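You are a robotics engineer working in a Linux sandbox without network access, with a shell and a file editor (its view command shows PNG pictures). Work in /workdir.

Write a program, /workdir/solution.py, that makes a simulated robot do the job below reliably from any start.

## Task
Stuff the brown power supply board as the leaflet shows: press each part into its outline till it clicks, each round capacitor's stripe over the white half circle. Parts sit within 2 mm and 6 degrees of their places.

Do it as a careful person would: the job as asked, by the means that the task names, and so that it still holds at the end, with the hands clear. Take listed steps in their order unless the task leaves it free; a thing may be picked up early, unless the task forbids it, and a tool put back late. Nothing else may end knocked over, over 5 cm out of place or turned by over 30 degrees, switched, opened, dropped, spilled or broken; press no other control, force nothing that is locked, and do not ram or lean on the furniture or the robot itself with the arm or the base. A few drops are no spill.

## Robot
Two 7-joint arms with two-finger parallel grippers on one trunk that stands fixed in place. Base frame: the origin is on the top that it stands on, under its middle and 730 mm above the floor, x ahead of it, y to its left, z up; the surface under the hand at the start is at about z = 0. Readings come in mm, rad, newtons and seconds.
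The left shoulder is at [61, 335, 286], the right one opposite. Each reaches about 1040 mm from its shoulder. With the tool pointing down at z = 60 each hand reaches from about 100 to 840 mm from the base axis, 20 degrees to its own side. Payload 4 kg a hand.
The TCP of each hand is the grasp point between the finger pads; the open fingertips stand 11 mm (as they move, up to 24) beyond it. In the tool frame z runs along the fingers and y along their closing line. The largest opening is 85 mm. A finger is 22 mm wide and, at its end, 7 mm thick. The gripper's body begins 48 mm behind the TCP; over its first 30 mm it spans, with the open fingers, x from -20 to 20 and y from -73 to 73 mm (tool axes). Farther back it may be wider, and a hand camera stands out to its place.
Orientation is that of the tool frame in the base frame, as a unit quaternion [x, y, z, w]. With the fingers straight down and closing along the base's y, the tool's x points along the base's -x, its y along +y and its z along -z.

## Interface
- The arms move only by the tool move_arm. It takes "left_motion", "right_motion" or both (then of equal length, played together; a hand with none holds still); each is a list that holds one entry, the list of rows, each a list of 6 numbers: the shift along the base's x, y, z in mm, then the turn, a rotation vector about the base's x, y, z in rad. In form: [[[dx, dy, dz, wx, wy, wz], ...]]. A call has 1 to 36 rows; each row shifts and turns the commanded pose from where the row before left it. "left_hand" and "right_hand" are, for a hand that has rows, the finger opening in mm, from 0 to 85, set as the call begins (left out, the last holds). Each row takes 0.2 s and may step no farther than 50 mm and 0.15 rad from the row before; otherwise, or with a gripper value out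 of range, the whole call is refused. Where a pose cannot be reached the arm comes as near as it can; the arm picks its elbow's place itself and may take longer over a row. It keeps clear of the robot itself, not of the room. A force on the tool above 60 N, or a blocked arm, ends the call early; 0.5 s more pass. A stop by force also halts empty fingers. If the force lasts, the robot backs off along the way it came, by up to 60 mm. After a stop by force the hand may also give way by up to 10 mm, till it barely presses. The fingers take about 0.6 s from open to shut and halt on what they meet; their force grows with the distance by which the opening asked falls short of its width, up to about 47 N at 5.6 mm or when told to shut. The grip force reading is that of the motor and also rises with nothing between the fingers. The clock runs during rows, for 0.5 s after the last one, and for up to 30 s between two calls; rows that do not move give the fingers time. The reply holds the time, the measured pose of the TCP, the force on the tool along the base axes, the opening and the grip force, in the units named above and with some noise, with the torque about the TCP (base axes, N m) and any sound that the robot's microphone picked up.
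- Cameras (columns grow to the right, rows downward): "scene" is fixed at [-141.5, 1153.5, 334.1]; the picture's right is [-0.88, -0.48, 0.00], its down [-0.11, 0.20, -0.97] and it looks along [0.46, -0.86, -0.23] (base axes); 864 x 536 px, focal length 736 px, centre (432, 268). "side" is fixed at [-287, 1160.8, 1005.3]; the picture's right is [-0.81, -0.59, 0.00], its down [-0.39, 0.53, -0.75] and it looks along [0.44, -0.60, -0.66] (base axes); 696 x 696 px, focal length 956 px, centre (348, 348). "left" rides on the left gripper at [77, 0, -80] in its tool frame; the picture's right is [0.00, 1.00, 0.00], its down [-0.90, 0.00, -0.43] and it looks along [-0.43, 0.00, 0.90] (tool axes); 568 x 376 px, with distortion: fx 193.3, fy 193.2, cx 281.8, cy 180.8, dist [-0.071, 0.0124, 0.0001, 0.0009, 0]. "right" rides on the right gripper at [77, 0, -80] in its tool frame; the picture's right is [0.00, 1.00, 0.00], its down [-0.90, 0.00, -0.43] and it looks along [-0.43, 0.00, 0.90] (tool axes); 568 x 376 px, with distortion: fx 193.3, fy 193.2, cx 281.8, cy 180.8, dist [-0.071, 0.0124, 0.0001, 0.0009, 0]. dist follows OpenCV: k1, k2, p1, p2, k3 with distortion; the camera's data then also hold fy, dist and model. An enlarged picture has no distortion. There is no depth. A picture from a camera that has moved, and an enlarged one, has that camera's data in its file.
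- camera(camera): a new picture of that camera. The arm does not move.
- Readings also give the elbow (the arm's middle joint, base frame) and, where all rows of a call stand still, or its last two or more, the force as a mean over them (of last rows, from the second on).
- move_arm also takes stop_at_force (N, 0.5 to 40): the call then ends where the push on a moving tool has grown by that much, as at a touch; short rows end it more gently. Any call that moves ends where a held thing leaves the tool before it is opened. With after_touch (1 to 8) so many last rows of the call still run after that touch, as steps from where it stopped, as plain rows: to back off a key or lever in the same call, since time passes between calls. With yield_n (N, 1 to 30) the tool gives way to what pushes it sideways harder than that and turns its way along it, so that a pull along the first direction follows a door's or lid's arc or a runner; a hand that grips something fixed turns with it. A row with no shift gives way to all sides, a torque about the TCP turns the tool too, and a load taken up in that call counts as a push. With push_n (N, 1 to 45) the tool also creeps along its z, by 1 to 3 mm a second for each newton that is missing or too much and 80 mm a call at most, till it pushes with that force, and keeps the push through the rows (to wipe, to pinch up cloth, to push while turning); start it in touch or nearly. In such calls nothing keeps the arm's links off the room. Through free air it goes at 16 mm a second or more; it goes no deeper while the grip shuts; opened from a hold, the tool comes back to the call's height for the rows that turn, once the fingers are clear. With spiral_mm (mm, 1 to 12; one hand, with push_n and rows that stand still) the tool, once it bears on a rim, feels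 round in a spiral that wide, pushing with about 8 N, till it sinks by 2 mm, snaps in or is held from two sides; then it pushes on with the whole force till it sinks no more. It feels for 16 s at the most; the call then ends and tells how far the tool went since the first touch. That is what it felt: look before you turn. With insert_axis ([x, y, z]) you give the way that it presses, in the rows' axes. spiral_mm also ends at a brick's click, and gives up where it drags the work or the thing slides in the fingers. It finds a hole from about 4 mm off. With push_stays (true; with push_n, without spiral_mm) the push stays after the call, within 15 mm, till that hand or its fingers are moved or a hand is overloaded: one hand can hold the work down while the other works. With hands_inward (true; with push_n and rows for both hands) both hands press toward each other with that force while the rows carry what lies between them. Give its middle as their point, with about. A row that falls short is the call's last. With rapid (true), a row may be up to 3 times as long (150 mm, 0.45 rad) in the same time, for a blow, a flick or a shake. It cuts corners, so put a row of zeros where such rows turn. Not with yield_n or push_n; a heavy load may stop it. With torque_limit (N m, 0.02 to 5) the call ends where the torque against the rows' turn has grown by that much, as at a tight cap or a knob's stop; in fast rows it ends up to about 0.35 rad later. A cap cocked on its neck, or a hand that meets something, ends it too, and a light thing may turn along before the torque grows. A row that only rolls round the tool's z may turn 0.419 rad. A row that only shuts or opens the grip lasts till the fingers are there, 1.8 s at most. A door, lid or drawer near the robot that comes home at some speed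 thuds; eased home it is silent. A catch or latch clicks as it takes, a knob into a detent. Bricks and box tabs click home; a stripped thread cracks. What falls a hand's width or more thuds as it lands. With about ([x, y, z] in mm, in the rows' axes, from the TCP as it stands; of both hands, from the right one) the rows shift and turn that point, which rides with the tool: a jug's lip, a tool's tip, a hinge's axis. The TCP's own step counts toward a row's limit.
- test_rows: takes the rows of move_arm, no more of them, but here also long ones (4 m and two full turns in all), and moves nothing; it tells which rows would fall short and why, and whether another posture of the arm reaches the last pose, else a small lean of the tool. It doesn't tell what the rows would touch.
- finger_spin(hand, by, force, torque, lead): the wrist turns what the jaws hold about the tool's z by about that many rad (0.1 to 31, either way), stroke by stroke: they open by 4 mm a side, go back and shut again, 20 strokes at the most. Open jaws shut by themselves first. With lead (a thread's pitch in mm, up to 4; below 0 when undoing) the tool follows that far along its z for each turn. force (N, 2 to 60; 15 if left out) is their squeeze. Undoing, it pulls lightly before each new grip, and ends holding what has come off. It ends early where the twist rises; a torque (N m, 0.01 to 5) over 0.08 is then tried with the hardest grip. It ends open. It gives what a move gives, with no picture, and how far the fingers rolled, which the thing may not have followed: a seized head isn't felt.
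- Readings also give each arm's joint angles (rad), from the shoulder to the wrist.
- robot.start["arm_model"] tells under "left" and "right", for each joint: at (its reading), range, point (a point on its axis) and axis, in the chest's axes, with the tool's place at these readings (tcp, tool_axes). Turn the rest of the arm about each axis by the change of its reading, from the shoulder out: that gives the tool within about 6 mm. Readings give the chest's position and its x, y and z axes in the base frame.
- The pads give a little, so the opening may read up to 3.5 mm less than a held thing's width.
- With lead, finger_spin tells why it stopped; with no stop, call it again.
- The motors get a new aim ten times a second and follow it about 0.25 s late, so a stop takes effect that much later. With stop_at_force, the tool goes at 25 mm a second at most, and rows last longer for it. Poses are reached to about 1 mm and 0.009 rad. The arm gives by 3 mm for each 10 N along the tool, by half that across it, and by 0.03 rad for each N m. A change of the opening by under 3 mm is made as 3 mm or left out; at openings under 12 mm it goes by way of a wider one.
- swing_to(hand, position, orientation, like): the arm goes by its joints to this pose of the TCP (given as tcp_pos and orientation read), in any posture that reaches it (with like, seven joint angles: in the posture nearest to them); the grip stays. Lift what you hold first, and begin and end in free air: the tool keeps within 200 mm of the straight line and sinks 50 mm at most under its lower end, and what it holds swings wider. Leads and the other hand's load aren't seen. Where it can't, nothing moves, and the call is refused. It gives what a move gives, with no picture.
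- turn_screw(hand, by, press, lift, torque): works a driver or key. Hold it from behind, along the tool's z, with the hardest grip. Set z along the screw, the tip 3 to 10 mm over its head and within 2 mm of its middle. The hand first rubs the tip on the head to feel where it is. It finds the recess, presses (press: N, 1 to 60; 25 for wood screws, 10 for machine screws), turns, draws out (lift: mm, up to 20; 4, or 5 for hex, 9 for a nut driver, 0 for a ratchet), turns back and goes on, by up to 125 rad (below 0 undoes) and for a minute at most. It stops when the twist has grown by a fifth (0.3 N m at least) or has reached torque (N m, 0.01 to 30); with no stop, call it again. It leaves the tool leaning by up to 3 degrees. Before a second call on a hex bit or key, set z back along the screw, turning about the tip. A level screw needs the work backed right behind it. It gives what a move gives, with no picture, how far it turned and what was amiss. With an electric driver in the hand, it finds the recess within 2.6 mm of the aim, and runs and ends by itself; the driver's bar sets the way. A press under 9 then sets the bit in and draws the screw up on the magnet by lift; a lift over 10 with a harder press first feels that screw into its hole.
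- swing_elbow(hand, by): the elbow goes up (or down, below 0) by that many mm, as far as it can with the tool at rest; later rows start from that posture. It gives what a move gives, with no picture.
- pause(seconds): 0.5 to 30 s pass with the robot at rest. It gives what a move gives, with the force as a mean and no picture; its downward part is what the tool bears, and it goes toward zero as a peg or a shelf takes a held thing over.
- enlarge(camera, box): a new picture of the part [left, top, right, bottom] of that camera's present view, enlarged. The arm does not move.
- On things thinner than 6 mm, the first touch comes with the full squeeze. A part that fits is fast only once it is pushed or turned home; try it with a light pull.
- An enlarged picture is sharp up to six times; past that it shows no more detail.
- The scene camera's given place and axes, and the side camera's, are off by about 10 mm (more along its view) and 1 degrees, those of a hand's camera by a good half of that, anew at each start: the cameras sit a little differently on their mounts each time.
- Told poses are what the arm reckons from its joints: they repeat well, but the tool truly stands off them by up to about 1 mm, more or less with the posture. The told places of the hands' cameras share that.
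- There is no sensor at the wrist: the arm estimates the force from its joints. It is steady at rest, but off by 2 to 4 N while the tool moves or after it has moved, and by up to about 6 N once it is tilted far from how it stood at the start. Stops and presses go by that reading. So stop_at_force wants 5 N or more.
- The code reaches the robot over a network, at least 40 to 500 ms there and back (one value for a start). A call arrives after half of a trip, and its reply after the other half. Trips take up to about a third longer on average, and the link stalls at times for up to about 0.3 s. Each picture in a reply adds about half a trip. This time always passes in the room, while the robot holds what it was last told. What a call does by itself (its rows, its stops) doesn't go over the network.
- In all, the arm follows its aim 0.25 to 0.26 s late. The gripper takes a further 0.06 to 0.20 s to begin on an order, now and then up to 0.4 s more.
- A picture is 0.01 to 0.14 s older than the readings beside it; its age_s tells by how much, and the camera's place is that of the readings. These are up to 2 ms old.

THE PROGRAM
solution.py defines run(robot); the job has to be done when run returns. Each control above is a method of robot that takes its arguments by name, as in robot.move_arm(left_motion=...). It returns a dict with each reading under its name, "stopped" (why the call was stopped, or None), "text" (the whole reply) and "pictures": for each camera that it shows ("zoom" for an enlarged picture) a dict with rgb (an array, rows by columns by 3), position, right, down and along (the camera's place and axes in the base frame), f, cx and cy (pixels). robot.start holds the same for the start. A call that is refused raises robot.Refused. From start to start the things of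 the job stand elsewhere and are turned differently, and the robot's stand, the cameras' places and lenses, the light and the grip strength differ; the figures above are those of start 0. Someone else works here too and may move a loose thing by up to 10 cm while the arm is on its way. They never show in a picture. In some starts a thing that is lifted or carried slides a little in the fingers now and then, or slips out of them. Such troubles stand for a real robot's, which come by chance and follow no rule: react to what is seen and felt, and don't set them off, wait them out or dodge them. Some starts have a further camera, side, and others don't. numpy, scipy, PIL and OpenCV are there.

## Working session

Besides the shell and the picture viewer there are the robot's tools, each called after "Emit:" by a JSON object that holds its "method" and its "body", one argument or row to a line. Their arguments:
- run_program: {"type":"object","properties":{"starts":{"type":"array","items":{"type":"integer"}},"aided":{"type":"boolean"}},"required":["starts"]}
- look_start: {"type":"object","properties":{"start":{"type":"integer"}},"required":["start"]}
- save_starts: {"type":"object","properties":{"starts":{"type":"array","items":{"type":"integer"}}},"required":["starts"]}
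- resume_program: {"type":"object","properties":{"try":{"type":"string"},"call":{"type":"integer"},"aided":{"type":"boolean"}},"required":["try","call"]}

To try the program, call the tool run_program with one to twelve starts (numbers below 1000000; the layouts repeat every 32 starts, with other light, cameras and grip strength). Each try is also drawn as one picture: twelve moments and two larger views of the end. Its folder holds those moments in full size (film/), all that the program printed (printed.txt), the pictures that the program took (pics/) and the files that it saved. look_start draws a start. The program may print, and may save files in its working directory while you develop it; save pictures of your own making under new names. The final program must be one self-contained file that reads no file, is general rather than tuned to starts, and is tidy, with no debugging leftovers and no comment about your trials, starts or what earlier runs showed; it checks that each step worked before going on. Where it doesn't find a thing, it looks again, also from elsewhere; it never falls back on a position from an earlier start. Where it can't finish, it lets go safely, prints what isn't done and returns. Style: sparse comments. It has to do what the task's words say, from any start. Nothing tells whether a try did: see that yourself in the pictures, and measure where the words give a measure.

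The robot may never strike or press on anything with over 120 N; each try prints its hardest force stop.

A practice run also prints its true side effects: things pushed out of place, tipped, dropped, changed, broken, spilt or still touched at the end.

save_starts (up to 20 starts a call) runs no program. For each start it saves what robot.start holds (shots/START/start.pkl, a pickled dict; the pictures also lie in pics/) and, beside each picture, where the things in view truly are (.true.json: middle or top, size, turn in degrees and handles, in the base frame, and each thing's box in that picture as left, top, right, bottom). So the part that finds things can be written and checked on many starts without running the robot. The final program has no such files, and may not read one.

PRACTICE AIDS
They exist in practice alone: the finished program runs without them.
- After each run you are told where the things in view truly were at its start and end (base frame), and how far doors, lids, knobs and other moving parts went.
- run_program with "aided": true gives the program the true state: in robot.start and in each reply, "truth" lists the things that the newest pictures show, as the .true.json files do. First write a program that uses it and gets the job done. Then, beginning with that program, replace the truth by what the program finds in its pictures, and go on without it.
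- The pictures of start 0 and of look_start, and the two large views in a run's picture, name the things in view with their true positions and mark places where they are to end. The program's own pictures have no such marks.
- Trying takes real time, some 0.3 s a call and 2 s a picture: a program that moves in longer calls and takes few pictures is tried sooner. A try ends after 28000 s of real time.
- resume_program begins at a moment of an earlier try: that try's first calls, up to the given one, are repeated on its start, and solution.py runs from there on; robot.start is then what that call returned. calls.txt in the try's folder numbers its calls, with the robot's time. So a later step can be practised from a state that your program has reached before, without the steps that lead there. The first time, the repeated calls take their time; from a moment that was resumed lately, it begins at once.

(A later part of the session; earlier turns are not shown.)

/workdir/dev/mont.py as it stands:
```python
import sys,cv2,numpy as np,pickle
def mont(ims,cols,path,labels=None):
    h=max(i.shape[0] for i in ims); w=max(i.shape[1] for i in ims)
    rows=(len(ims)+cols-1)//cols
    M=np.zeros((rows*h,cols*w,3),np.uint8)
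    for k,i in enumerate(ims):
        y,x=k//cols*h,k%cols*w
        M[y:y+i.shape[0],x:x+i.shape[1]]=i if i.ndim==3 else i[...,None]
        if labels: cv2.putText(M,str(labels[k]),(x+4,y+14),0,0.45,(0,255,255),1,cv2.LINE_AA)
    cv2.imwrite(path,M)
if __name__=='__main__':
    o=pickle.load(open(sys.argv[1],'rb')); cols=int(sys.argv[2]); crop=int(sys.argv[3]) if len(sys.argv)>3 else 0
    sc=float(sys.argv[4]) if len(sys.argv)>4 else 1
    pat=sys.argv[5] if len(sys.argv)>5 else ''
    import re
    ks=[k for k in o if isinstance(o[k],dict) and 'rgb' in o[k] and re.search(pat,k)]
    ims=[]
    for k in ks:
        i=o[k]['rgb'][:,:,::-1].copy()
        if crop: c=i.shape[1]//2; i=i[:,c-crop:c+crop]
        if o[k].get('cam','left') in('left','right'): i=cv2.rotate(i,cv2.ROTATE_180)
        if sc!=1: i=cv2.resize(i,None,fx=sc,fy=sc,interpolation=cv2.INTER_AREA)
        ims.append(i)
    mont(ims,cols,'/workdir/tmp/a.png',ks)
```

View /workdir/runs/036_start52/film.png

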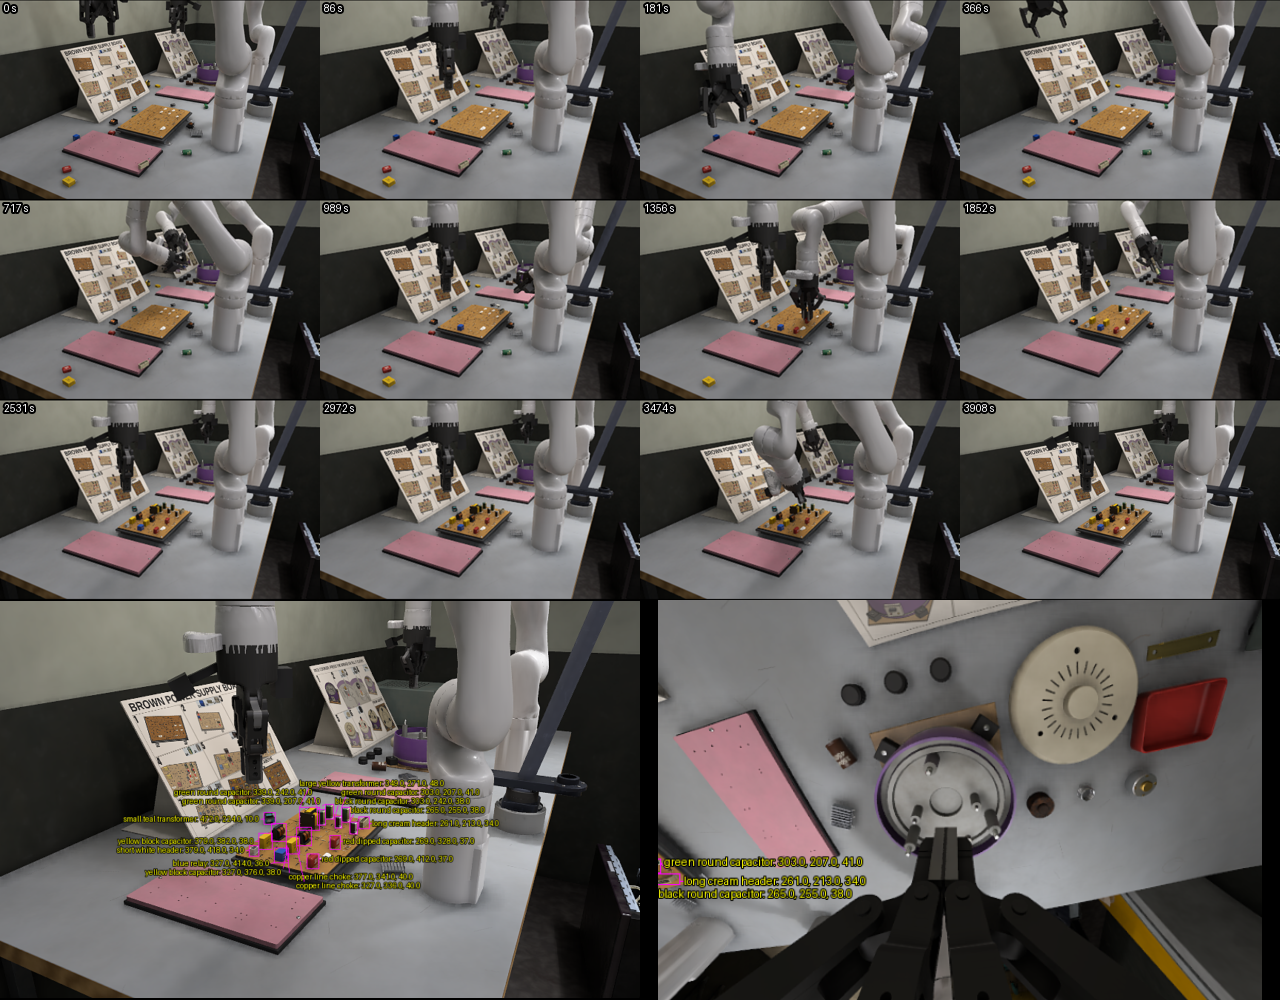

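```bash
cd /workdir && ls runs/036_start52 | head -30; ls runs/036_start52/pics | wc -l; awk '/== \(.large/{f=1} f' runs/036_start52/log.txt | cut -c1-240 | head -170
```

```text
cal.pkl
calls.txt
film
film.png
fits.pkl
log.txt
pics
printed.txt
solution.py
trace.txt
views.pkl
1086
== ('large', 23, 3) 2447 large [ 598.63 -107.62   19.15] right seat cost 0.6 w 29.0 gap 4.5 [0. 1. 0.] down [ 0.  0. -1.]
hover score 0.92 [ 0.02 -0.17  0.05] 0.3 #1167
approach right [-0.41  0.16  0.09] 0.32 [-0.2  1.9  0.1] False
grip right 29.0 29.2 39.7 [-1.   0.8  0.1]
measure right 1 score 1.00 lead 0.20 [-0.61  0.92  0.28] 0.4 #1177
load right score 0.86 [0.  0.4] [-0.01 -0.03  0.01] #1180
approach right [ 0.27 -0.67 -0.17] 0.12 [-1.8  1.4 -0.3] False
spiral [4.33 3.07 4.47] [1.5 3.5 1.9] [' first touch: [2.5, -4.7, 3.3]'] t hand): it sank and bears again, or is held from two sid 
TROUBLE 2515 a part slipped out
inspect clue 1 any 1.35 343.0 281.4 41.3 ['sink', 'short', 'black', 'long', 'large'] [342.96 281.44  41.3 ] large score 0.52 lead 0.21 3 [348.81 268.51  48.06] [-1.  0. -0.] 2552
inspect clue 2 yellow 0.50 338.3 277.0 41.3 ['yellow', 'large'] [338.32 276.95  41.3 ] large score 0.59 lead 0.14 3 [348.89 268.08  48.03] [-1. -0.  0.] 2584
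inspect clue 1 yellow 2.09 356.9 269.5 41.3 ['yellow', 'large'] [356.9  269.53  41.3 ] large score 0.52 lead 0.07 3 [349.01 267.95  48.13] [-1.    0.02  0.  ] 2639
inspect clue 2 yellow 1.18 337.9 269.8 41.3 ['yellow', 'large'] [337.95 269.85  41.3 ] large score 0.46 lead 0.04 3 [349.26 268.27  48.08] [-1.    0.02  0.  ] 2674
inspect clue 3 copper 1.05 363.9 279.5 41.3 ['choke', 'large'] [363.86 279.53  41.3 ] large score 0.48 lead 0.18 3 [349.02 268.    48.13] [-1.    0.01  0.01] 2709
inspect clue 4 any 2.94 356.1 267.5 41.3 ['sink', 'short', 'black', 'long', 'large'] [356.09 267.46  41.3 ] large score 0.40 lead 0.20 3 [348.72 268.26  48.09] [-1.   -0.    0.01] 2751
inspect clue 5 any 1.09 364.2 377.2 41.3 ['sink', 'short', 'black', 'long', 'large'] [364.18 377.23  41.3 ] long score 0.20 lead 0.02 3 [364.73 379.66  33.96] [0.04 0.46 0.89] 2805
inspect clue 6 yellow 0.51 363.5 377.0 41.3 ['yellow', 'large'] [363.53 377.03  41.3 ] yellow score 0.94 lead 0.10 3 [379.29 381.93  39.95] [0.   0.01 1.  ] 2849
inspect clue 1 any 1.04 346.7 286.9 41.3 ['sink', 'short', 'black', 'long', 'large'] [346.74 286.91  41.3 ] large score 0.52 lead 0.18 3 [348.88 268.18  48.11] [-1.    0.01  0.01] 2922
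inspect clue 1 yellow 1.21 359.2 281.2 41.3 ['yellow', 'large'] [359.2  281.16  41.3 ] large score 0.53 lead 0.24 3 [348.9  268.26  48.12] [-1.    0.01 -0.01] 2997
inspect clue 2 dark 1.30 410.5 386.0 11.0 ['black', 'choke', 'teal', 'large'] [410.47 386.05  11.  ] black score 0.30 lead 0.04 3 [412.21 391.94  23.09] [ 0.32  0.94 -0.12] 3030
inspect clue 3 any 1.46 342.4 269.5 41.3 ['sink', 'short', 'black', 'long', 'large'] [342.42 269.51  41.3 ] large score 0.41 lead 0.15 3 [348.93 268.38  48.08] [-1.  0. -0.] 3081
inspect clue 4 yellow 0.99 359.6 264.5 41.3 ['yellow', 'large'] [359.6  264.45  41.3 ] large score 0.50 lead 0.19 3 [348.87 268.25  48.04] [-1.  0.  0.] 3118
inspect clue 5 yellow 0.94 339.2 269.4 41.3 ['yellow', 'large'] [339.23 269.4   41.3 ] large score 0.56 lead 0.08 3 [349.69 268.04  48.17] [-1.   -0.01  0.01] 3144
inspect clue 1 dark 2.13 470.8 -289.2 11.0 ['black', 'choke', 'teal', 'large'] [ 470.78 -289.16   11.  ] black score 0.37 lead 0.04 3 [ 472.94 -292.76    8.27] [-0.82  0.57  0.02] 3275
inspect clue 2 dark 1.85 473.9 -346.5 11.0 ['black', 'choke', 'teal', 'large'] [ 473.93 -346.54   11.  ] black score 0.37 lead 0.04 3 [ 471.25 -353.24    5.32] [-0.21  0.97 -0.11] 3320
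inspect clue 3 dark 1.45 728.5 351.7 11.0 ['black', 'choke', 'teal', 'large'] [728.53 351.7   11.  ] teal score 0.39 lead 0.01 3 [725.04 341.73  27.06] [-0.3   0.74 -0.61] 3365
inspect clue 4 any 1.25 352.5 271.2 41.3 ['sink', 'short', 'black', 'long', 'large'] [352.5  271.24  41.3 ] large score 0.42 lead 0.06 3 [348.92 268.57  48.06] [-1.    0.01 -0.  ] 3405
inspect clue 5 any 1.05 476.2 -284.4 11.0 ['sink', 'short', 'black', 'long', 'large'] [ 476.2  -284.44   11.  ] black score 0.34 lead 0.06 3 [ 476.14 -284.96    8.89] [-0.02  1.   -0.06] 3450
inspect clue 6 any 1.01 476.7 -343.4 11.0 ['sink', 'short', 'black', 'long', 'large'] [ 476.69 -343.41   11.  ] black score 0.31 lead 0.03 3 [ 471.03 -352.05   13.59] [ 0.    0.33 -0.94] 3497
inspect clue 7 yellow 0.71 356.7 268.0 41.3 ['yellow', 'large'] [356.65 267.99  41.3 ] yellow score 0.44 lead 0.01 3 [347.38 264.31  19.55] [ 0.01 -0.02 -1.  ] 3540
inspect clue 8 yellow 0.53 337.2 270.2 41.3 ['yellow', 'large'] [337.21 270.23  41.3 ] large score 0.44 lead 0.13 3 [348.9  267.92  48.15] [-1.   -0.    0.01] 3569
inspect clue 1 dark 1.52 471.7 -288.1 11.0 ['black', 'choke', 'teal', 'large'] [ 471.74 -288.06   11.  ] black score 0.29 lead 0.01 3 [ 475.01 -297.84    2.55] [0.87 0.49 0.02] 3663
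inspect clue 2 any 1.14 354.9 270.7 41.3 ['sink', 'short', 'black', 'long', 'large'] [354.91 270.66  41.3 ] large score 0.43 lead 0.03 3 [349.28 268.07  48.17] [-1.   -0.02 -0.01] 3700
inspect clue 3 any 1.13 472.2 -288.9 11.0 ['sink', 'short', 'black', 'long', 'large'] [ 472.21 -288.88   11.  ] black score 0.33 lead 0.03 3 [ 473.56 -290.95    6.43] [-0.81  0.58 -0.03] 3754
inspect clue 4 yellow 0.49 357.9 268.9 41.3 ['yellow', 'large'] [357.93 268.85  41.3 ] large score 0.46 lead 0.06 3 [349.48 268.4   48.08] [-1.   -0.01 -0.  ] 3795
inspect clue 5 yellow 0.48 337.4 260.6 41.3 ['yellow', 'large'] [337.44 260.58  41.3 ] large score 0.55 lead 0.12 3 [348.61 268.31  48.15] [-1.   -0.   -0.01] 3833
END 14 cpu 642.826463447 time 3908.1
```

```bash
cd /workdir && cat src/f_bench.py src/g_scout.py
```

```text
# The bench and what lies on it

AREA = np.array([(-425, 740), (-365, 415)])
FIXTURE = [Solid(125, 85, (24, BOARD_TOP)), Solid(131, 91, (18, 24))]
FIXTURE += [Solid(10, y, (0, z), shift(x)) for x in (-100, 100) for y, z in [(86, 18), (106, 3)]]
FIXTURE += [Solid(4.5, 4.5, (0, 5.5), shift(x, y), 4.5) for x in (-100, 100) for y in (-97, 97)]
PAD_TOP, LEAFLET, LEAN = 13.0, np.array([420, 0, 300]), 29
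SURE, RING = 0.6, 8 * np.array([X, Y, -X, -Y])
# The kinds that a clue may stand for.
CLUES = {'blue': ['relay'], 'red': ['red'], 'green': ['green'], 'teal': ['teal'], 'yellow': ['yellow', 'large'],
         'cream': ['long', 'short'], 'brown': ['brown'], 'copper': ['choke'], 'dark': ['black', 'choke', 'teal'],
         'any': ['sink', 'short', 'black', 'long']}


class Part:
    def __init__(self, kind, pose, score=1.0):
        self.kind, self.pose, self.score = kind, pose, score
        self.middle = apply(pose, kind.middle)
        self.solids = [s.moved(pose) for s in kind.solids]
        self.moves, self.tried, self.sure = 0, [], False

    def moved(self, T):
        return Part(self.kind, T @ self.pose, self.score)

    def apart(self, other):
        return norm(self.middle - other.middle), apart(self.pose, other.pose)[1]

    def overlaps(self, other):
        return min(self.solids[0].distance(other.middle), other.solids[0].distance(self.middle)) < 2.5


def lead(found):
    """By how much the best of some fits beats the best one that differs from it."""
    best = found[0]
    return best.score - max([p.score for p in found if best.kind.differ(best.pose, p.pose)] + [0])


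def easel(foot, width, height):
    return [Solid(width / 2, (0, 20), (0, height), foot @ turn(X, -LEAN)), Solid(width / 2, (0, 0.66 * height), (0, 2), foot),
            Solid(width / 2 - 70, (0.35 * height, 0.66 * height), (0, 0.55 * height), foot)]


class Bench:
    """The fixed things round the board, the loose parts and the seated ones."""

    def __init__(self, board):
        self.board, self.plane = board, aimed(Z, board[:3, 1], np.r_[board[:2, 3], 0])
        self.table = Solid(3000, 3000, (-100, 0))
        self.fixture = [s.moved(shift(z=board[2, 3] - BOARD_TOP) @ self.plane) for s in FIXTURE]
        # The wall, and the next station with its work, its leaflet and its small loose things.
        self.bounds = [Solid(3000, (AREA[1, 1] + 5, 900), (0, 2000), self.plane), Solid((594, 3000), (-120, 103), (0, 170), self.plane),
                       Solid((770, 3000), (-120, 900), (0, 170), self.plane)] + easel(self.plane @ shift(1120, 185), 1000, 320)
        self.spares = [Solid((582, 770), (125, 170), (0, 28), self.plane)]
        # Parts are handled here, well away from both the board and the next station.
        self.clearing = np.array([330, np.clip(board[1, 3] - 300, -60, 120), 0])
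        self.leaflet = easel(self.plane @ shift(0, 150), 3000, 330)
        radii = [(slot, KINDS[slot[0]].high[0] + 1.5) for slot in SLOTS if KINDS[slot[0]].round]
        self.marks = [Solid(r, (-r, 1), (0, 1), self.seat(slot)) for slot, r in radii]
        self.pads, self.loose, self.seated = [], [], []

    def fixed(self):
        return self.fixture + self.pads + self.leaflet + FRAME_SOLIDS

    def room(self):
        """What a travelling arm keeps clear of."""
        top = max([30] + [p.kind.high[2] for p in self.seated])
        return [Solid(3000, 3000, (-100, 42)), Solid(131, 91, (-30, top), self.board)] + self.leaflet + self.bounds

    def solids(self, without=()):
        return self.fixed() + self.bounds + self.spares + [s for p in self.loose + self.seated if p not in without for s in p.solids]

    def ground(self, P):
        """The height of the table, pad or board under some points."""
        tops = self.fixture + self.pads
        return 200 - np.min([s.entry(P * [1, 1, 0] + 200 * Z, -Z * np.ones_like(P)) for s in tops + [self.table]], 0)

    def on_board(self, place):
        return self.ground(place) > BOARD_TOP - 2

    def settled(self, part):
        """The part set down on what it nearly touches."""
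        P = apply(part.pose, part.kind.hull)
        drop = (P[:, 2] - self.ground(P)).min()
        return part.moved(shift(z=-drop * (abs(drop) < 1.6)))

    def note(self, part, instead=()):
        self.loose = [p for p in self.loose if p not in instead] + [part]
        self.spares = [s for s in self.spares if s.distance(part.middle) > part.kind.reach]

    def seat(self, slot):
        return self.board @ shift(*slot[1:])

    def find_pads(self, views):
        xs, ys = (np.arange(*span, 1.5) for span in AREA)
        plane, votes = shift(z=PAD_TOP) @ self.plane, 0
        for view in views:
            image, seen = view.flat(plane, xs, ys)
            votes = votes + seen * (likeness(COLOURS['pink'], *hues(image, view.white)) - 0.4)
        mask = cv2.morphologyEx((votes > 0).astype('u1'), cv2.MORPH_OPEN, np.ones((15, 15)))
        self.pads = []
        for contour in cv2.findContours(mask, cv2.RETR_EXTERNAL, cv2.CHAIN_APPROX_SIMPLE)[0]:
            corners = apply(plane, np.c_[cv2.boxPoints(cv2.minAreaRect(contour))[:, ::-1] * 1.5 + AREA[:, 0], np.zeros(4)])
            long, short = sorted(np.diff(corners[:3], axis=0), key=norm, reverse=True)
            if norm(short) > 80:
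                pose, x, y = aimed(Z, long, corners.mean(0) * [1, 1, 0]), norm(short) / 2, norm(long) / 2
                self.pads += [Solid(x, y, (0, PAD_TOP), pose), Solid(x + 2.5, y + 2.5, (0, 6), pose)]
                debug('pad', apply(inv(self.plane), pose[:3, 3]), 2 * x, 2 * y, np.degrees(np.arccos(abs(unit(long)[0]))))

    def find_leaflet(self, views):
        """Places the leaflet behind the board where its outline is lighter inside than outside."""
        t = np.linspace(0.05, 0.95, 12)
        outline = np.vstack([grid([-0.5, 0.5], [0], t), grid(t - 0.5, [0], [0, 1])]) * LEAFLET
        outward = np.vstack([grid([-1, 1], [0], 0 * t), grid(0 * t, [0], [-1, 1])])
        images = [np.log(cv2.GaussianBlur(v.rgb.mean(2, dtype='f4'), (0, 0), 0.8) + 20) for v in views]
        tries = grid(np.arange(-80, 220, 10), np.arange(150, 250, 10), np.arange(-12, 13, 3))
        for band in (14, 10, 7, 5, 4, 3):
            feet = self.plane @ frame(None, tries * [1, 1, 0]) @ turn(Z, tries[:, 2])
            rims = [apply(feet @ turn(X, -LEAN), outline + d * outward) for d in (-band, band)]
            total = 0
            for view, image in zip(views, images):
                inner, outer = (sample(image, view.pixels(rim)) for rim in rims)
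                total = total + (np.clip(inner - outer, -0.25, 0.25) * (inner * outer > 0)).mean(1)
            best = np.argsort(-total)[:10]
            self.leaflet = easel(feet[best[0]], *LEAFLET[::2])
            last = tries[best[0]]
            tries = RANDOM.normal(tries[best].repeat(50, 0), np.multiply(band, [0.4, 0.4, 0.1]))
        debug('leaflet', last, total.max())

    def clues(self, view):
        """Places where a picture shows a part's colour, or anything at all ('any'): colour, strength and place."""
        eye, size = view.pose[:3, 3], np.array(view.rgb.shape[1::-1])
        way = view.pose[:3, :3] @ np.r_[(size / 2 - view.centre) / view.f, 1]
        shrink = max(1, view.f * abs(way[2]) / eye[2] / 1.3)
        image = cv2.resize(view.rgb, None, fx=1 / shrink, fy=1 / shrink, interpolation=cv2.INTER_AREA)
        uv = (np.dstack(np.indices(image.shape[:2])[::-1]) + 0.5) * shrink - 0.5
        rays = np.dstack([(uv - view.centre) / view.f, np.ones(uv.shape[:2])]) @ view.pose[:3, :3].T
        few, sight = rays[::2, ::2].copy(), eye + np.outer(np.linspace(0, -eye[2] / way[2], 8), way)
        # Table, board, pads, their dark rims, the fixture's feet, the white half circles, and what hides the bench.
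        groups = [[self.table], self.fixture[:1], self.pads[::2], self.fixture[1:2] + self.pads[1::2], self.fixture[2:], self.marks,
                  view.solids + self.leaflet + self.bounds + self.spares + [p.solids[0] for p in self.seated]]
        groups = [[s.entry(eye, few) for s in group if s.distance(sight).min() < 220] for group in groups]
        what = np.argmin([np.min(group + [np.full(few.shape[:2], 1e4)], 0) for group in groups], 0)
        what = cv2.resize(what.astype('u1'), image.shape[1::-1], interpolation=cv2.INTER_NEAREST)
        height = np.array([0, BOARD_TOP, PAD_TOP, 0, 0, BOARD_TOP, 0])[what] + 11
        P = eye + rays * (height - eye[2])[..., None] / np.minimum(rays[..., 2:], -1e-3)
        local = apply(inv(self.plane), P)[..., :2]
        what[((local < AREA[:, 0]) | (local > AREA[:, 1])).any(2)] = 6

        def within(*kinds, margin=5):
            return cv2.erode(np.isin(what, kinds).astype('u1'), np.ones((margin, margin)))

        hue, saturation, brightness = hues(image, view.white)
        around = cv2.medianBlur(brightness.astype('u1'), 101) + 5.0
        colours, log = (hue, saturation, 130 * brightness / around), cv2.GaussianBlur(np.log(brightness + 20), (0, 0), 0.7)
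        edges = np.hypot(cv2.Sobel(log, -1, 1, 0), cv2.Sobel(log, -1, 0, 1)) / 8
        edges -= cv2.morphologyEx(edges, cv2.MORPH_OPEN, np.ones((5, 5)))
        maps = {key: likeness(COLOURS[key], *colours) * within(0, 1, 2, 3, 4, 5) for key in CLUES if key not in ('any', 'dark')}
        maps['dark'] = likeness(COLOURS['dark'], hue, saturation, 170 * brightness / around) * within(0, 1, 2, 4, 5)
        maps['any'] = np.clip(edges / 0.015 - 0.7, 0, 1) * within(0, margin=7) + likeness(COLOURS['metal'], *colours) * within(2, margin=9) / 2
        if within(1).any():
            tint = np.log((image + 15.0) / (np.median(image[within(1) > 0], 0) + 15))
            odd = np.clip(norm(tint - np.clip(tint.mean(2, keepdims=True), -0.4, 0.4), axis=2) / 0.25 - 0.6, 0, 1)
            odd = cv2.morphologyEx(odd * within(1, margin=3), cv2.MORPH_OPEN, np.ones((5, 5)))
            maps = {key: np.where(np.isin(what, (1, 5)), odd * (1.5 if key == 'any' else m), m) for key, m in maps.items()}
        found = []
        for key, evidence in maps.items():
            evidence = cv2.GaussianBlur(evidence.astype('f4'), (0, 0), 11 if key == 'any' else 7)
            evidence = evidence - cv2.blur(evidence, (71, 71))
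            peaks = (evidence == cv2.dilate(evidence, np.ones((17, 17)))) & (evidence > 0.04)
            found += [(key, strength, place) for strength, place in zip(evidence[peaks], P[peaks])]
        return found

    def fit(self, views, kind, place, leaning=False):
        """The poses near a place that the pictures support best, the best first."""
        spread, palette = 4 + 0.5 * kind.reach, SHADED if self.ground(place + RING).max() > 10 else COLOURS
        skin = kind.faces[kind.faces[:, 2] > 0] if self.on_board(place) else kind.faces
        rough, fine = ([Chip(v, place, kind.reach + spread + 8, scale, self.solids(), palette) for v in views] for scale in (2, 4.5))
        place, steps = np.r_[place[:2], self.ground(place)], np.linspace(-spread, spread, 2 * int(spread / 2.5) + 1)
        if leaning:
            poses = frame(Rot.random(1500, RANDOM).as_matrix())
            poses = np.array([kind.rested(T, place * [1, 1, 0] + max(place[2] - 13, 0) * Z) for T in poses])
            shifts = grid(steps[::2], steps[::2], range(-15, 20, 5))
        else:
            poses = shift(*place) @ (turn(Z, np.arange(0, 360, 12))[:, None] @ kind.rests).reshape(-1, 4, 4)
            shifts = grid(steps, steps, [0])
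        poses, scores = sweep(kind, rough, poses, shifts, 2.0 if leaning else 1.1)
        for count, angle, step in [(40, 10, 2), (16, 5, 1.2)][not leaning:]:
            seeds = distinct(kind, poses, scores, count, 4)
            turns = RANDOM.normal(0, np.radians(angle), (12, 6)) * [0, 0, 0, 1, 1, 1] * (np.arange(12) > 0)[:, None]
            poses = np.vstack([nudged(T, turns, kind.middle) for T in seeds])
            poses, scores = sweep(kind, rough, poses, step * grid(*[(-1, 0, 1)] * 3), 0.6 * step)
        poses = np.array([refine(kind, rough, T, (1.5, 1, 0.7)) for T in distinct(kind, poses, scores, 10, 3)])
        found, around = [], self.fixed() + [self.table]
        for _ in range(3):
            before = found[0].score if found else -9
            for T in distinct(kind, poses, np.array([judge(kind, fine, T, 0.7) for T in poses]), 5, 1.5):
                T = refine(kind, fine, T, (1, 0.7, 0.5, 0.35, 0.3))
                gap = clearance(around, apply(T, skin[:, :3])).min()
                found.append(Part(kind, T, judge(kind, fine, T) - 0.08 * np.clip(-2 - gap, 0, 3)))
            found.sort(key=lambda p: -p.score)
            if found[0].score < before + 0.02:
                break
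            poses = found[0].pose @ np.vstack([kind.twins, frame(None, 5 * np.r_[np.eye(3), -np.eye(3)])])
        return found

    def track(self, views, part, play, axes=np.eye(3), twins=False):
        """The poses near a part's expected one that the pictures support best, the best first."""
        kind, play, around = part.kind, np.array(play, float), self.solids([part])
        rough, fine = ([Chip(v, part.middle, kind.reach + 3 * play[:3].max() + 7, scale, around, SHADED) for v in views] for scale in (2, 5.5))
        turns = np.c_[np.zeros((60, 3)), np.radians(RANDOM.normal(0, 1.5 * play[3:], (60, 3))) @ axes.T]
        shifts = grid(*[np.arange(-int(2 * p), int(2 * p) + 1) * 1.4 for p in play[:3]]) @ axes.T
        poses = distinct(kind, *sweep(kind, rough, nudged(part.pose, turns, kind.middle), shifts, 1.0), 4, 2)

        def fitted(T, anchor, wide=1.0):
            T = refine(kind, fine, T, (wide, 0.7, 0.5, 0.35, 0.3, 0.25, 0.25), anchor, play, axes)
            away = np.array([apply(T, kind.middle) - part.middle, np.degrees(rotvec(T[:3, :3] @ anchor[:3, :3].T))]) @ axes
            T, stripe = read_top(fine, kind, T) if kind.round else (T, 0)
            fit = Part(kind, T, judge(kind, fine, T) + 0.15 * stripe - 0.05 * max(norm(away.ravel() / play) - 1, 0))
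            fit.offset = fine[-1].pose[:3, 3] - fine[-1].told[:3, 3]
            return fit

        found = [fitted(part.pose, part.pose, 0.7)] + [fitted(T, part.pose) for T in [part.pose, *poses]]
        if twins:
            best = max(found, key=lambda p: p.score).pose
            found += [fitted(T, T) for T in best @ kind.twins if kind.differ(T, best) or kind.round]
        return sorted(found, key=lambda p: -p.score)


# Finding the loose parts

SIGHTS = np.r_[[-Z], slant(range(0, 360, 30), [20, 38, 55, 75, 95])]
STRONG = {'blue': 0.2, 'red': 0.2, 'green': 0.2, 'teal': 0.2, 'yellow': 0.3, 'cream': 0.3, 'brown': 0.3, 'copper': 0.3,
          'dark': 0.35, 'any': 0.2}


class Scout:
    def __init__(self, rig, bench):
        self.rig, self.bench, self.barren = rig, bench, []

    def overview(self, place, hands=HANDS):
        """Enlarged pictures of the bench round a place, or none if no camera gets there."""
        rig, sights = self.rig, np.r_[[-Z], slant(range(0, 360, 45), [10, 20])]
        hand = self.stand(hands, place, sights, 400, 12 * np.hypot(*sights.T[:2]))
        if hand is None:
            return []
        around = aimed(-Z, (rig.pose(hand) @ rig.mount[hand])[:3, 1], place)
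        return rig.close_ups(hand, apply(around, grid([-225, 225], [-170, 170], [0])), zoom=4)

    def stand(self, hands, place, sights, distance, costs):
        """Brings the camera of an empty hand to a line of sight, and tells which."""
        rig, options = self.rig, []
        for hand in hands:
            if rig.load[hand] is None:
                holder = rig.joints(OTHER[hand]) if rig.load[OTHER[hand]] else None
                Q, cost = rig.postures(hand, rig.viewpoints(hand, place, sights, distance), other=holder, travel=0.7)
                cost = cost + np.repeat(costs, len(cost) // len(costs))
                for i in np.argsort(cost)[:min(12, np.isfinite(cost).sum())]:
                    gap = rig.gaps(hand, np.linspace(rig.joints(hand), Q[i], 10), holder).min()
                    options.append((cost[i] + 0.06 * max(10 - gap, 0), hand, Q[i]))
        for _, hand, q in sorted(options, key=lambda o: o[0])[:4]:
            try:
                rig.travel(hand, q)
            except Trouble as trouble:
                debug('stand', trouble)
                continue
            rig.call('pause', seconds=0.5)
            return hand
        return None

    def stations(self):
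        x, y = self.bench.board[:2, 3]
        return [('right', (190, y - 240)), ('right', (x + 220, y - 260)), ('right', (x + 220, y - 500)), ('right', (190, y - 490)),
                ('left', (210, y - 20)), ('left', (x + 190, y)), ('left', (x + 220, y + 270)), ('left', (190, y + 270))]

    def first_survey(self):
        rig, bench, tiles, wide = self.rig, self.bench, [], []
        rig.room = bench.room()
        _TAG[0] = 'survey'
        for hand, spot in self.stations():
            tiles += self.overview(np.r_[spot, 0], [hand])
            wide.append(rig.picture(hand))
        for hand in HANDS:
            mine = [v for v in tiles + wide if v.hand == hand]
            pixels = np.vstack([cv2.blur(v.rgb, (5, 5))[::8, ::8] for v in mine])
            _, saturation, brightness = hues(pixels, np.ones(3))
            grey = np.median(pixels[(saturation < 0.2) & (brightness > 70) & (brightness < 235)], 0)
            rig.white[hand] = grey / grey.mean()
            for view in mine:
                view.white = rig.white[hand]
        bench.find_pads(tiles)
        bench.find_leaflet(wide)
        rig.room = bench.room()
        self.follow(tiles, 34)

    def look(self, place, reach, wish):
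        """A close picture of a place, along a free line of sight; wish rates each of the SIGHTS."""
        rig = self.rig
        probes = place + 0.45 * reach * np.array([0 * Z, X, Y, -X, -Y])
        eyes = (place - 185 * SIGHTS)[:, None]
        near = self.bench.solids() + [s for h in HANDS if rig.load[h] for s in rig.solids(h)]
        near = [s.entry(eyes, unit(probes - eyes)) < 178 for s in near if 0 < s.distance(place) < 185]
        costs = 12 * (np.any(near + [np.zeros((len(SIGHTS), 5))], 0).mean(1) - wish)
        order = np.array([i for i in np.argsort(costs) if eyes[i, 0, 2] > 95])
        for some, distance in [(order[:7], 185), (order[7:20], 185), (order[:20], 250), (order[20:], 210)]:
            hand = self.stand(HANDS, place, SIGHTS[some], distance, costs[some])
            if hand:
                return rig.glance(hand, place, reach)
        raise Trouble('no camera gets a look at a part')

    def another_look(self, place, reach, views, wish=0):
        """A look from a new side."""
        before = unit([place - v.pose[:3, 3] for v in views])
        return self.look(place, reach, wish + 1.5 * np.minimum(norm(SIGHTS[:, None] - before, axis=2).min(1), 0.75))

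    def identify(self, views, keys, place):
        found = max((self.bench.fit(views, KINDS[key], place) for key in keys), key=lambda f: f[0].score)
        if found[0].score < 0.85:
            found = max([found] + [self.bench.fit(views, KINDS[key], place, leaning=True) for key in keys], key=lambda f: f[0].score)
        return found

    def inspect(self, keys, place):
        """Looks whether a part of some kinds lies at a place, and notes it."""
        bench, reach, steep = self.bench, max(KINDS[key].reach for key in keys) + 8, -0.5 * SIGHTS[:, 2]
        views = [self.look(place, reach, 4 * steep)]
        views.append(self.another_look(place, reach, views, steep))
        found = self.identify(views, keys, place)
        while found[0].score > 0.3 and (len(views) < 3 or len(views) < 4 and found[0].score > SURE and lead(found) < 0.05):
            views.append(self.another_look(found[0].middle, reach, views, steep + 0.8 * SIGHTS @ found[0].pose[:3, 2]))
            found = self.identify(views, keys, place)
        part = bench.settled(found[0])
        debug('inspect', _TAG[0], keys, place, part.kind.label, 'score %.2f lead %.2f' % (part.score, lead(found)), len(views), part.middle, part.pose[2, :3], round(self.rig.state['time']))
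        rivals = [p for p in bench.loose if p.overlaps(part)]
        if part.score < SURE or any(p.score > part.score for p in rivals) or any(p.overlaps(part) for p in bench.seated):
            return None
        bench.note(part, rivals)
        return part

    def lacking(self):
        have = [p.kind for p in self.bench.loose + self.bench.seated]
        return [key for key in KINDS for _ in range(NEEDED[key] - have.count(KINDS[key]))]

    def follow(self, tiles, most, found=lambda: False):
        """Inspects the strong clues in some pictures and those that may stand for a lacking part, till a test holds."""
        bench, tried = self.bench, []

        def repeats(key, place, among):
            return sum(norm((place - p)[:2]) < 16 and k == key for k, p in among)

        clues = [(strength / STRONG[key] * 0.7 ** repeats(key, place, self.barren), key, place)
                 for view in tiles for key, strength, place in bench.clues(view)]
        clues.sort(key=lambda c: (c[0] < 1, max(list(CLUES).index(c[1]), 6) * (c[0] >= 1), -c[0]))
        for rank, key, place in clues:
            lacking, keys = self.lacking(), CLUES[key]
            known = min([p.solids[0].distance(np.r_[place[:2], p.middle[2]]) for p in bench.loose + bench.seated] + [99]) < 7
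            wanted = rank >= (0.45 if set(keys) & set(lacking) else 1)
            if known or not wanted or repeats(key, place, tried) or len(tried) >= most or found():
                continue
            tried.append((key, place))
            _TAG[0] = 'clue %d %s %.2f %.1f %.1f %.1f' % (len(tried), key, rank, *place)
            try:
                if not self.inspect(keys + sorted(set(lacking) - set(keys)) * (len(lacking) < 3), place):
                    self.barren.append((key, place))
            except Trouble as trouble:
                debug('follow', trouble)
                continue

    def search(self, found, rounds=6):
        """Looks for lacking parts till a test holds: where one was last handled, then all over the bench, each time from elsewhere."""
        near = self.rig.focus[:2]
        stations = sorted([spot for _, spot in self.stations()], key=lambda spot: norm(spot - near))
        for count, spots in enumerate([[near], stations[:3], stations[3:], stations, stations, stations][:rounds]):
            if found():
                break
            if count == 3:
                self.bench.spares = []
            _TAG[0] = 'search'
            tiles = [v for spot in spots for v in self.overview(np.r_[spot + RANDOM.uniform(-50, 50, 2), 0])]
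            self.follow(tiles, 3 + len(spots), found)
        return found()
```

```bash
cd /workdir && sed -n 1176,1200p runs/036_start52/calls.txt | cut -c1-260; grep -n "spiral" runs/036_start52/log.txt | cut -c1-200; cat dev/v.py; cat dev/hooks.py
```

```text
1176 2481.5 s enlarge
1177 2481.9 s enlarge
1178 2487.2 s swing_to
1179 2491.9 s swing_to
1180 2492.2 s enlarge
1181 2495.3 s move_arm
1182 2497.4 s move_arm
1183 2509.8 s move_arm
1184 2511.7 s move_arm
1185 2515.2 s swing_to
1186 2518.2 s swing_to
1187 2519.5 s pause
1188 2519.8 s enlarge
1189 2520.2 s enlarge
1190 2520.6 s enlarge
1191 2521.0 s enlarge
1192 2524.2 s swing_to
1193 2525.4 s pause
1194 2525.7 s enlarge
1195 2528.7 s swing_to
1196 2531.3 s swing_to
1197 2533.6 s swing_to
1198 2534.8 s pause
1199 2535.1 s enlarge
1200 2550.9 s swing_to
40:spiral [-0.82 -0.02  1.03] [-1.1  0.9  2.4] ['e first touch: [0.1, 0.2, 0.1]'] t hand): it sank and bears again, or is held from two sid 
70:spiral [-0.13 -0.17  0.47] [-3.   1.8  2.6] ['first touch: [-1.4, 0.6, -3.5]']  hand): it sank and bears again, or is held from two sid 
97:spiral [ 0.19 -0.89  0.29] [-0.2  0.7  2. ] ['first touch: [-1.1, 0.1, -4.3]']  hand): it sank and bears again, or is held from two sid heard: snap
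110:spiral [-0.68 -0.03  0.86] [-0.2 -0.6  1.2] [' first touch: [-0.4, 0.0, 0.2]'] t hand): it sank and bears again, or is held from two sid 
133:spiral [ 0.15 -0.2   1.15] [-0.4  0.8  2.4] ['first touch: [-0.2, -1.2, 0.2]'] t hand): it sank and bears again, or is held from two sid 
148:spiral [ 0.07 -0.28  0.92] [-1.4 -0.2  1.3] [' first touch: [-0.5, 0.3, 0.2]']  hand): it sank and bears again, or is held from two sid 
178:spiral [-0.31 -0.39  1.35] [-0.1  0.   1.3] [' first touch: [-0.7, 0.5, 0.1]']  hand): it sank and bears again, or is held from two sid 
195:spiral [-0.56 -0.18  1.4 ] [-1.4 -0.4  1.7] ['first touch: [-0.8, 0.8, -2.4]']  hand): it sank and bears again, or is held from two sid 
216:spiral [-0.48 -0.83  0.71] [-1.2  1.1  1.8] ['first touch: [-1.6, -0.4, 0.1]'] t hand): it sank and bears again, or is held from two sid 
240:spiral [-0.37 -0.23 -0.32] [-0.6  2.2  1. ] ['irst touch: [-0.5, -0.5, -1.0]'] t hand): it sank and bears again, or is held from two sid heard: snap
253:spiral [-0.18 -0.04 -0.11] [ 0.3 -0.1  0.5] ['irst touch: [-0.6, -0.1, -3.7]']  hand): it sank and bears again, or is held from two sid heard: snap
266:spiral [0.29 0.18 0.85] [-2.6  1.5 -0.3] [' first touch: [0.0, -1.1, 0.1]'] t hand): it sank and bears again, or is held from two sid 
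284:spiral [-0.48 -0.39  1.55] [-0.8  0.2  1. ] [' first touch: [-0.5, 0.2, 0.3]']  hand): it sank and bears again, or is held from two sid 
299:spiral [ 0.05 -0.51  1.1 ] [-0.5 -0.2 -0.4] [' first touch: [0.0, -0.7, 0.0]'] t hand): it sank and bears again, or is held from two sid 
311:spiral [4.33 3.07 4.47] [1.5 3.5 1.9] [' first touch: [2.5, -4.7, 3.3]'] t hand): it sank and bears again, or is held from two sid 
import sys,os,glob,pickle,time
_src=''.join(open(f).read() for f in sorted(glob.glob('/workdir/src/[a-z]_*.py')))
open('/tmp/_all.py','w').write(_src)
exec(compile(_src,'/tmp/_all.py','exec'))
sys.path.insert(0,'/workdir/dev')
from mont import mont
np.set_printoptions(suppress=True,precision=2,linewidth=200)
def debug(*a): print(*a)
def record(*a): pass
def load(run):
    vs=[]
    with open(f'/workdir/runs/{run}/views.pkl','rb') as f:
        while True:
            try: d=pickle.load(f)
            except EOFError: break
            v=View.__new__(View); v.__dict__.update(d); vs.append(v)
            if 'raw' in d: v.solids=[Solid(*h,p,r) for h,p,r in d['raw']]
            if 'balls' in d:
                v.solids=[x.moved(v.tool) for x in hand_solids(v.opening)]+FRAME_SOLIDS
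                for (P,r),h in zip(v.balls,HANDS):
                    P=P[0]; v.solids+=[Solid(r, r, (-r, norm(P[b] - P[a]) + r), aimed(P[b] - P[a], X + 0.3 * Y, P[a])) for a, b, r in [(0, 7, 52), (7, 13, 46)]+[(13,17,60)]*(h!=v.hand)]
    return vs
def cal(run): return pickle.load(open(f'/workdir/runs/{run}/cal.pkl','rb'))
def upright(v,size=376,gamma=.7):
    d=v.pixels(v.pose[:3,3]+v.pose[:3,:3]@np.r_[(np.array([284,188])-v.centre)/v.f,1]*170+[[0,0,0],[0,0,10]]); d=d[1]-d[0]
    a=np.degrees(np.arctan2(d[0],-d[1])) if norm(d)>8 else 0
    M=cv2.getRotationMatrix2D((284,188),a,size/376); M[0,2]-=284-size/2; M[1,2]-=188-size/2
    return M
def draw(v,shape,T,size=376,gamma=.7,zoom=1,col=(0,0,255),center=None):
    P=apply(T,shape.middle) if center is None else center
    eye=v.pose[:3,3]; far=norm(P-eye); sc=size/(2*shape.reach+10)*zoom
    C=View(None,sc*far,(size/2,size/2),aimed(P-eye,-Z+0.05*v.pose[:3,1],eye))
    st=(np.arange(size)-size/2)/C.f; rays=grid(st,st,[1])[:,[1,0,2]].reshape(size,size,3)@C.pose[:3,:3].T
    im=cv2.remap(v.rgb,v.pixels(eye+rays).astype('f4'),None,cv2.INTER_CUBIC); im=np.ascontiguousarray((255*(im[...,::-1]/255)**gamma).astype('u1'))
    e=shape.aspect((eye-P)@T[:3,:3],30)[1]
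    for p in C.pixels(apply(T,e[:,:3])): cv2.circle(im,(int(p[0]*16),int(p[1]*16)),12,col,-1,cv2.LINE_AA,4)
    return im
def lying(kind,c,yaw,tilt=90):
    R=turn(Z,yaw-90*kind.round)@turn(X,tilt)@(turn(Z,90) if kind.round else np.eye(4))
    return shift(*c)@R@shift(*-(kind.middle-[0,0,2]))
def crop(v,P,reach,size=300,gamma=.7):
    eye=v.pose[:3,3]; far=norm(P-eye); sc=size/(2*reach)
    C=View(None,sc*far,(size/2,size/2),aimed(P-eye,-Z+0.05*v.pose[:3,1],eye))
    st=(np.arange(size)-size/2)/C.f; rays=grid(st,st,[1])[:,[1,0,2]].reshape(size,size,3)@C.pose[:3,:3].T
    im=cv2.remap(v.rgb,v.pixels(eye+rays).astype('f4'),None,cv2.INTER_CUBIC); return np.ascontiguousarray((255*(im[...,::-1]/255)**gamma).astype('u1'))
def mosaic(vs,plane,xs,ys,gamma=.7):
    G=apply(plane,grid(xs,ys,[0])).reshape(len(xs),len(ys),3)
    out=np.zeros(G.shape,'u1'); best=np.full(G.shape[:2],1e9)
    for v in vs:
        im,seen=v.flat(plane,xs,ys)
        eye=v.pose[:3,3]; d=norm(G[...,:2]-eye[:2],axis=2)
        s=G[::4,::4]; hid=np.zeros(s.shape[:2],bool)
        for so in [x.moved(v.tool,3) for x in hand_solids(v.opening)[:8]]+FRAME_SOLIDS: hid|=so.entry(eye,s-eye)<1
        hid=cv2.resize(hid.astype('u1'),G.shape[1::-1],interpolation=0)
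        d=d+1000.*hid+(2000 if v.f<300 else 0)
        m=seen&(d<best); out[m]=im[m]; best[m]=d[m]
    return np.ascontiguousarray((255*(out[::-1,::-1,::-1]/255)**gamma).astype('u1'))
def wire(v,solids,gamma=.55,cols=[(0,0,255),(0,255,0),(255,0,0),(255,0,255),(0,200,255)],im=None):
    if im is None: im=np.ascontiguousarray((255*(v.rgb[...,::-1]/255)**gamma).astype('u1'))
    for k,s in enumerate(solids):
        C=grid(*[(-h,h) for h in s.half])
        for i in range(8):
            for b in (1,2,4):
                if not i&b:
                    L=np.linspace(C[i],C[i|b],max(2,int(norm(C[i]-C[i|b])/(900/v.f)))); W=apply(s.pose,L); W=W[(W-v.pose[:3,3])@v.pose[:3,2]>20]
                    for p in v.pixels(W):
                        if abs(p).max()<2000: cv2.circle(im,(int(p[0]*16),int(p[1]*16)),10,cols[k%len(cols)],-1,cv2.LINE_AA,4)
    return im

import json
def truth(s):
    out={}
    for f in glob.glob(f'/workdir/shots/{s}/pics/*.true.json'):
        for t in json.load(open(f))['things']: out[(t['name'],tuple(t['centre']))]=t
    names={k.name:key for key,k in KINDS.items()}
    return [(names[t['name']],t) for t in out.values() if t['name'] in names]
def whiten(vs):
    for h in HANDS:
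        mine=[v for v in vs if v.hand==h]
        px=np.vstack([cv2.blur(v.rgb,(5,5))[::8,::8] for v in mine]); hu,sa,br=hues(px,np.ones(3)); w=np.median(px[(sa<0.2)&(br>70)&(br<235)],0)
        for v in mine: v.white=w/w.mean()
def surveyed(s,run='017'):
    r='%s_start%d'%(run,s); vs=[v for v in load(r) if v.tag.startswith('survey')]; whiten(vs)
    b=Bench(cal(r)['board']); tiles=[v for v in vs if v.f>300]
    b.find_pads(tiles); b.find_leaflet([v for v in vs if v.f<300]); return b,tiles,vs
def censused(s,run='020'):
    r='%s_start%d'%(run,s); L=load(r); vs=[v for v in L if v.tag=='survey']; whiten(vs)
    global debug; d=debug; debug=lambda *a:0
    b=Bench(cal(r)['board']); tiles=[v for v in vs if v.f>300]
    b.find_pads(tiles); b.find_leaflet([v for v in vs if v.f<300]); debug=d
    G={}
    for v in L:
        if v.tag.startswith('clue'): G.setdefault(v.tag,[]).append(v)
    loose=[Part(KINDS[k],T,sc) for k,T,sc in pickle.load(open(f'/workdir/runs/{r}/loose.pkl','rb'))]
    return b,tiles,[(t.split()[2],float(t.split()[3]),np.array(t.split()[4:],float),V) for t,V in G.items()],loose
STARTS=[0,2,4,5,6,7,8,9,11,12]
def allcases(starts=None,name='cases'):
    C=pickle.load(open(f'/workdir/tmp/{name}.pkl','rb'))
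    for s in starts or STARTS:
        d,G=pickle.load(open(f'/workdir/tmp/case{s}.pkl','rb')); b=Bench.__new__(Bench); b.__dict__.update(d)
        for c,g in zip([c for c in C if c['s']==s],G): yield c,b,g[3]
class FakeRobot:
    def __init__(self,s): self.start=pickle.load(open(f'/workdir/shots/{s}/start.pkl','rb'))
def planning(s,run='020'):
    d,G=pickle.load(open(f'/workdir/tmp/case{s}.pkl','rb')); b=Bench(d['board']); b.pads,b.leaflet=d['pads'],d['leaflet']
    b.loose=[b.settled(Part(KINDS[k],T,sc)) for k,T,sc in pickle.load(open(f'/workdir/runs/{run}_start{s}/loose.pkl','rb'))]
    rig=Rig(FakeRobot(s)); rig.room=b.room(); return rig,b,Planner(rig,b)
def fits(run):
    out=[]
    with open(f'/workdir/runs/{run}/fits.pkl','rb') as f:
        while True:
            try: out.append(pickle.load(f))
            except EOFError: break
    return out
def views_n(run,ns):
    out={}
    with open(f'/workdir/runs/{run}/views.pkl','rb') as f:
        while len(out)<len(set(ns)):
            try: d=pickle.load(f)
            except EOFError: break
            if d['n'] in ns:
                v=View.__new__(View); v.__dict__.update(d); v.solids=[Solid(*h,p,r) for h,p,r in d['raw']]; out[d['n']]=v
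    return out
def sheet(ims,cols,path='/workdir/tmp/a.png'):
    h,w=ims[0].shape[:2]; rows=-(-len(ims)//cols); S=np.zeros((rows*h,cols*w,3),'u1')
    for i,im in enumerate(ims): S[i//cols*h:(i//cols+1)*h,i%cols*w:(i%cols+1)*w]=im
    cv2.imwrite(path,S)
def label(im,t): cv2.putText(im,t,(3,14),0,0.45,(0,0,0),3); cv2.putText(im,t,(3,14),0,0.45,(0,255,255),1); return im
def benched(run):
    c=cal(run); b=Bench(c['board'])
    for k,L in c['fixed'].items(): setattr(b,k,[Solid(*h,p,r) for h,p,r in L])
    return b
def tagged(run,test):
    out={}
    with open(f'/workdir/runs/{run}/views.pkl','rb') as f:
        last=None
        while True:
            try: d=pickle.load(f)
            except EOFError: break
            if test(d):
                v=View.__new__(View); v.__dict__.update(d); v.solids=[Solid(*h,p,r) for h,p,r in d['raw']]
                out.setdefault(d['tag'],[]).append(v)
    return out


import time as _time, pickle as _pickle
_LOG = open('log.txt', 'w')
_TRACE = open('trace.txt', 'w')
_TAG = ['']
_TRUTH = [None]
_N = [0]
np.set_printoptions(suppress=True, precision=2, linewidth=250)


def debug(*a):
    print(*a, file=_LOG, flush=True)


def trace(name, arguments, state):
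    _N[0] += 1
    hand = arguments.get('hand') or ('left' if 'left_motion' in arguments else 'right' if 'right_motion' in arguments else 'left')
    rows = np.array(arguments.get(hand + '_motion', [[[0] * 6]]))[0]
    print(_N[0], state['time'], name, hand, len(rows), rows.sum(0), {k: v for k, v in arguments.items() if 'motion' not in k and k not in ('hand', 'like', 'orientation', 'position')},
          state[hand + '_tcp_pos'], state[hand + '_contact_force'], state[hand + '_grip_width'], state['stopped'],
          [l for l in state['text'].splitlines() if 'heard' in l or 'first touch' in l or 'short' in l], file=_TRACE, flush=True)


def _packed(view):
    d = dict(view.__dict__); d['raw'] = [(s.half, s.pose, s.radius) for s in d.pop('solids')]
    return d


def record(view, reply):
    _N[0] += 1
    _TRUTH[0] = reply.get('truth')
    view.tag, view.n, view.truth = _TAG[0], _N[0], reply.get('truth')
    with open('views.pkl', 'ab') as f:
        _pickle.dump(_packed(view), f)


def keep(part, views, prior):
    with open('fits.pkl', 'ab') as f:
        _pickle.dump((_TAG[0], _N[0], part.kind.label, part.pose, part.score, [(v.n, v.slack) for v in views], prior.pose), f)


def versus(part):
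    truth = _TRUTH[0]
    if isinstance(truth, dict):
        truth = truth.get('things')
    best = min([t for t in truth or [] if t['name'] == part.kind.name], key=lambda t: norm(part.middle - t['centre']), default=None)
    return '#%d' % _N[0] + ('' if best is None else ' err %s' % (apply(part.pose, (part.kind.hull.min(0) + part.kind.hull.max(0)) / 2) - best['centre']).round(1))


def dump(job):
    rig = job.rig
    _pickle.dump(dict(mount=rig.mount, board=job.bench.board, white=rig.white, loose=[(p.kind.label, p.pose, p.score) for p in job.bench.loose], fixed={k: [(s.half, s.pose, s.radius) for s in getattr(job.bench, k)] for k in ('pads', 'leaflet')}, n=_N[0]), open('cal.pkl', 'wb'))
    debug('lacking', job.scout.lacking(), '#', _N[0], 't', rig.state['time'])
```

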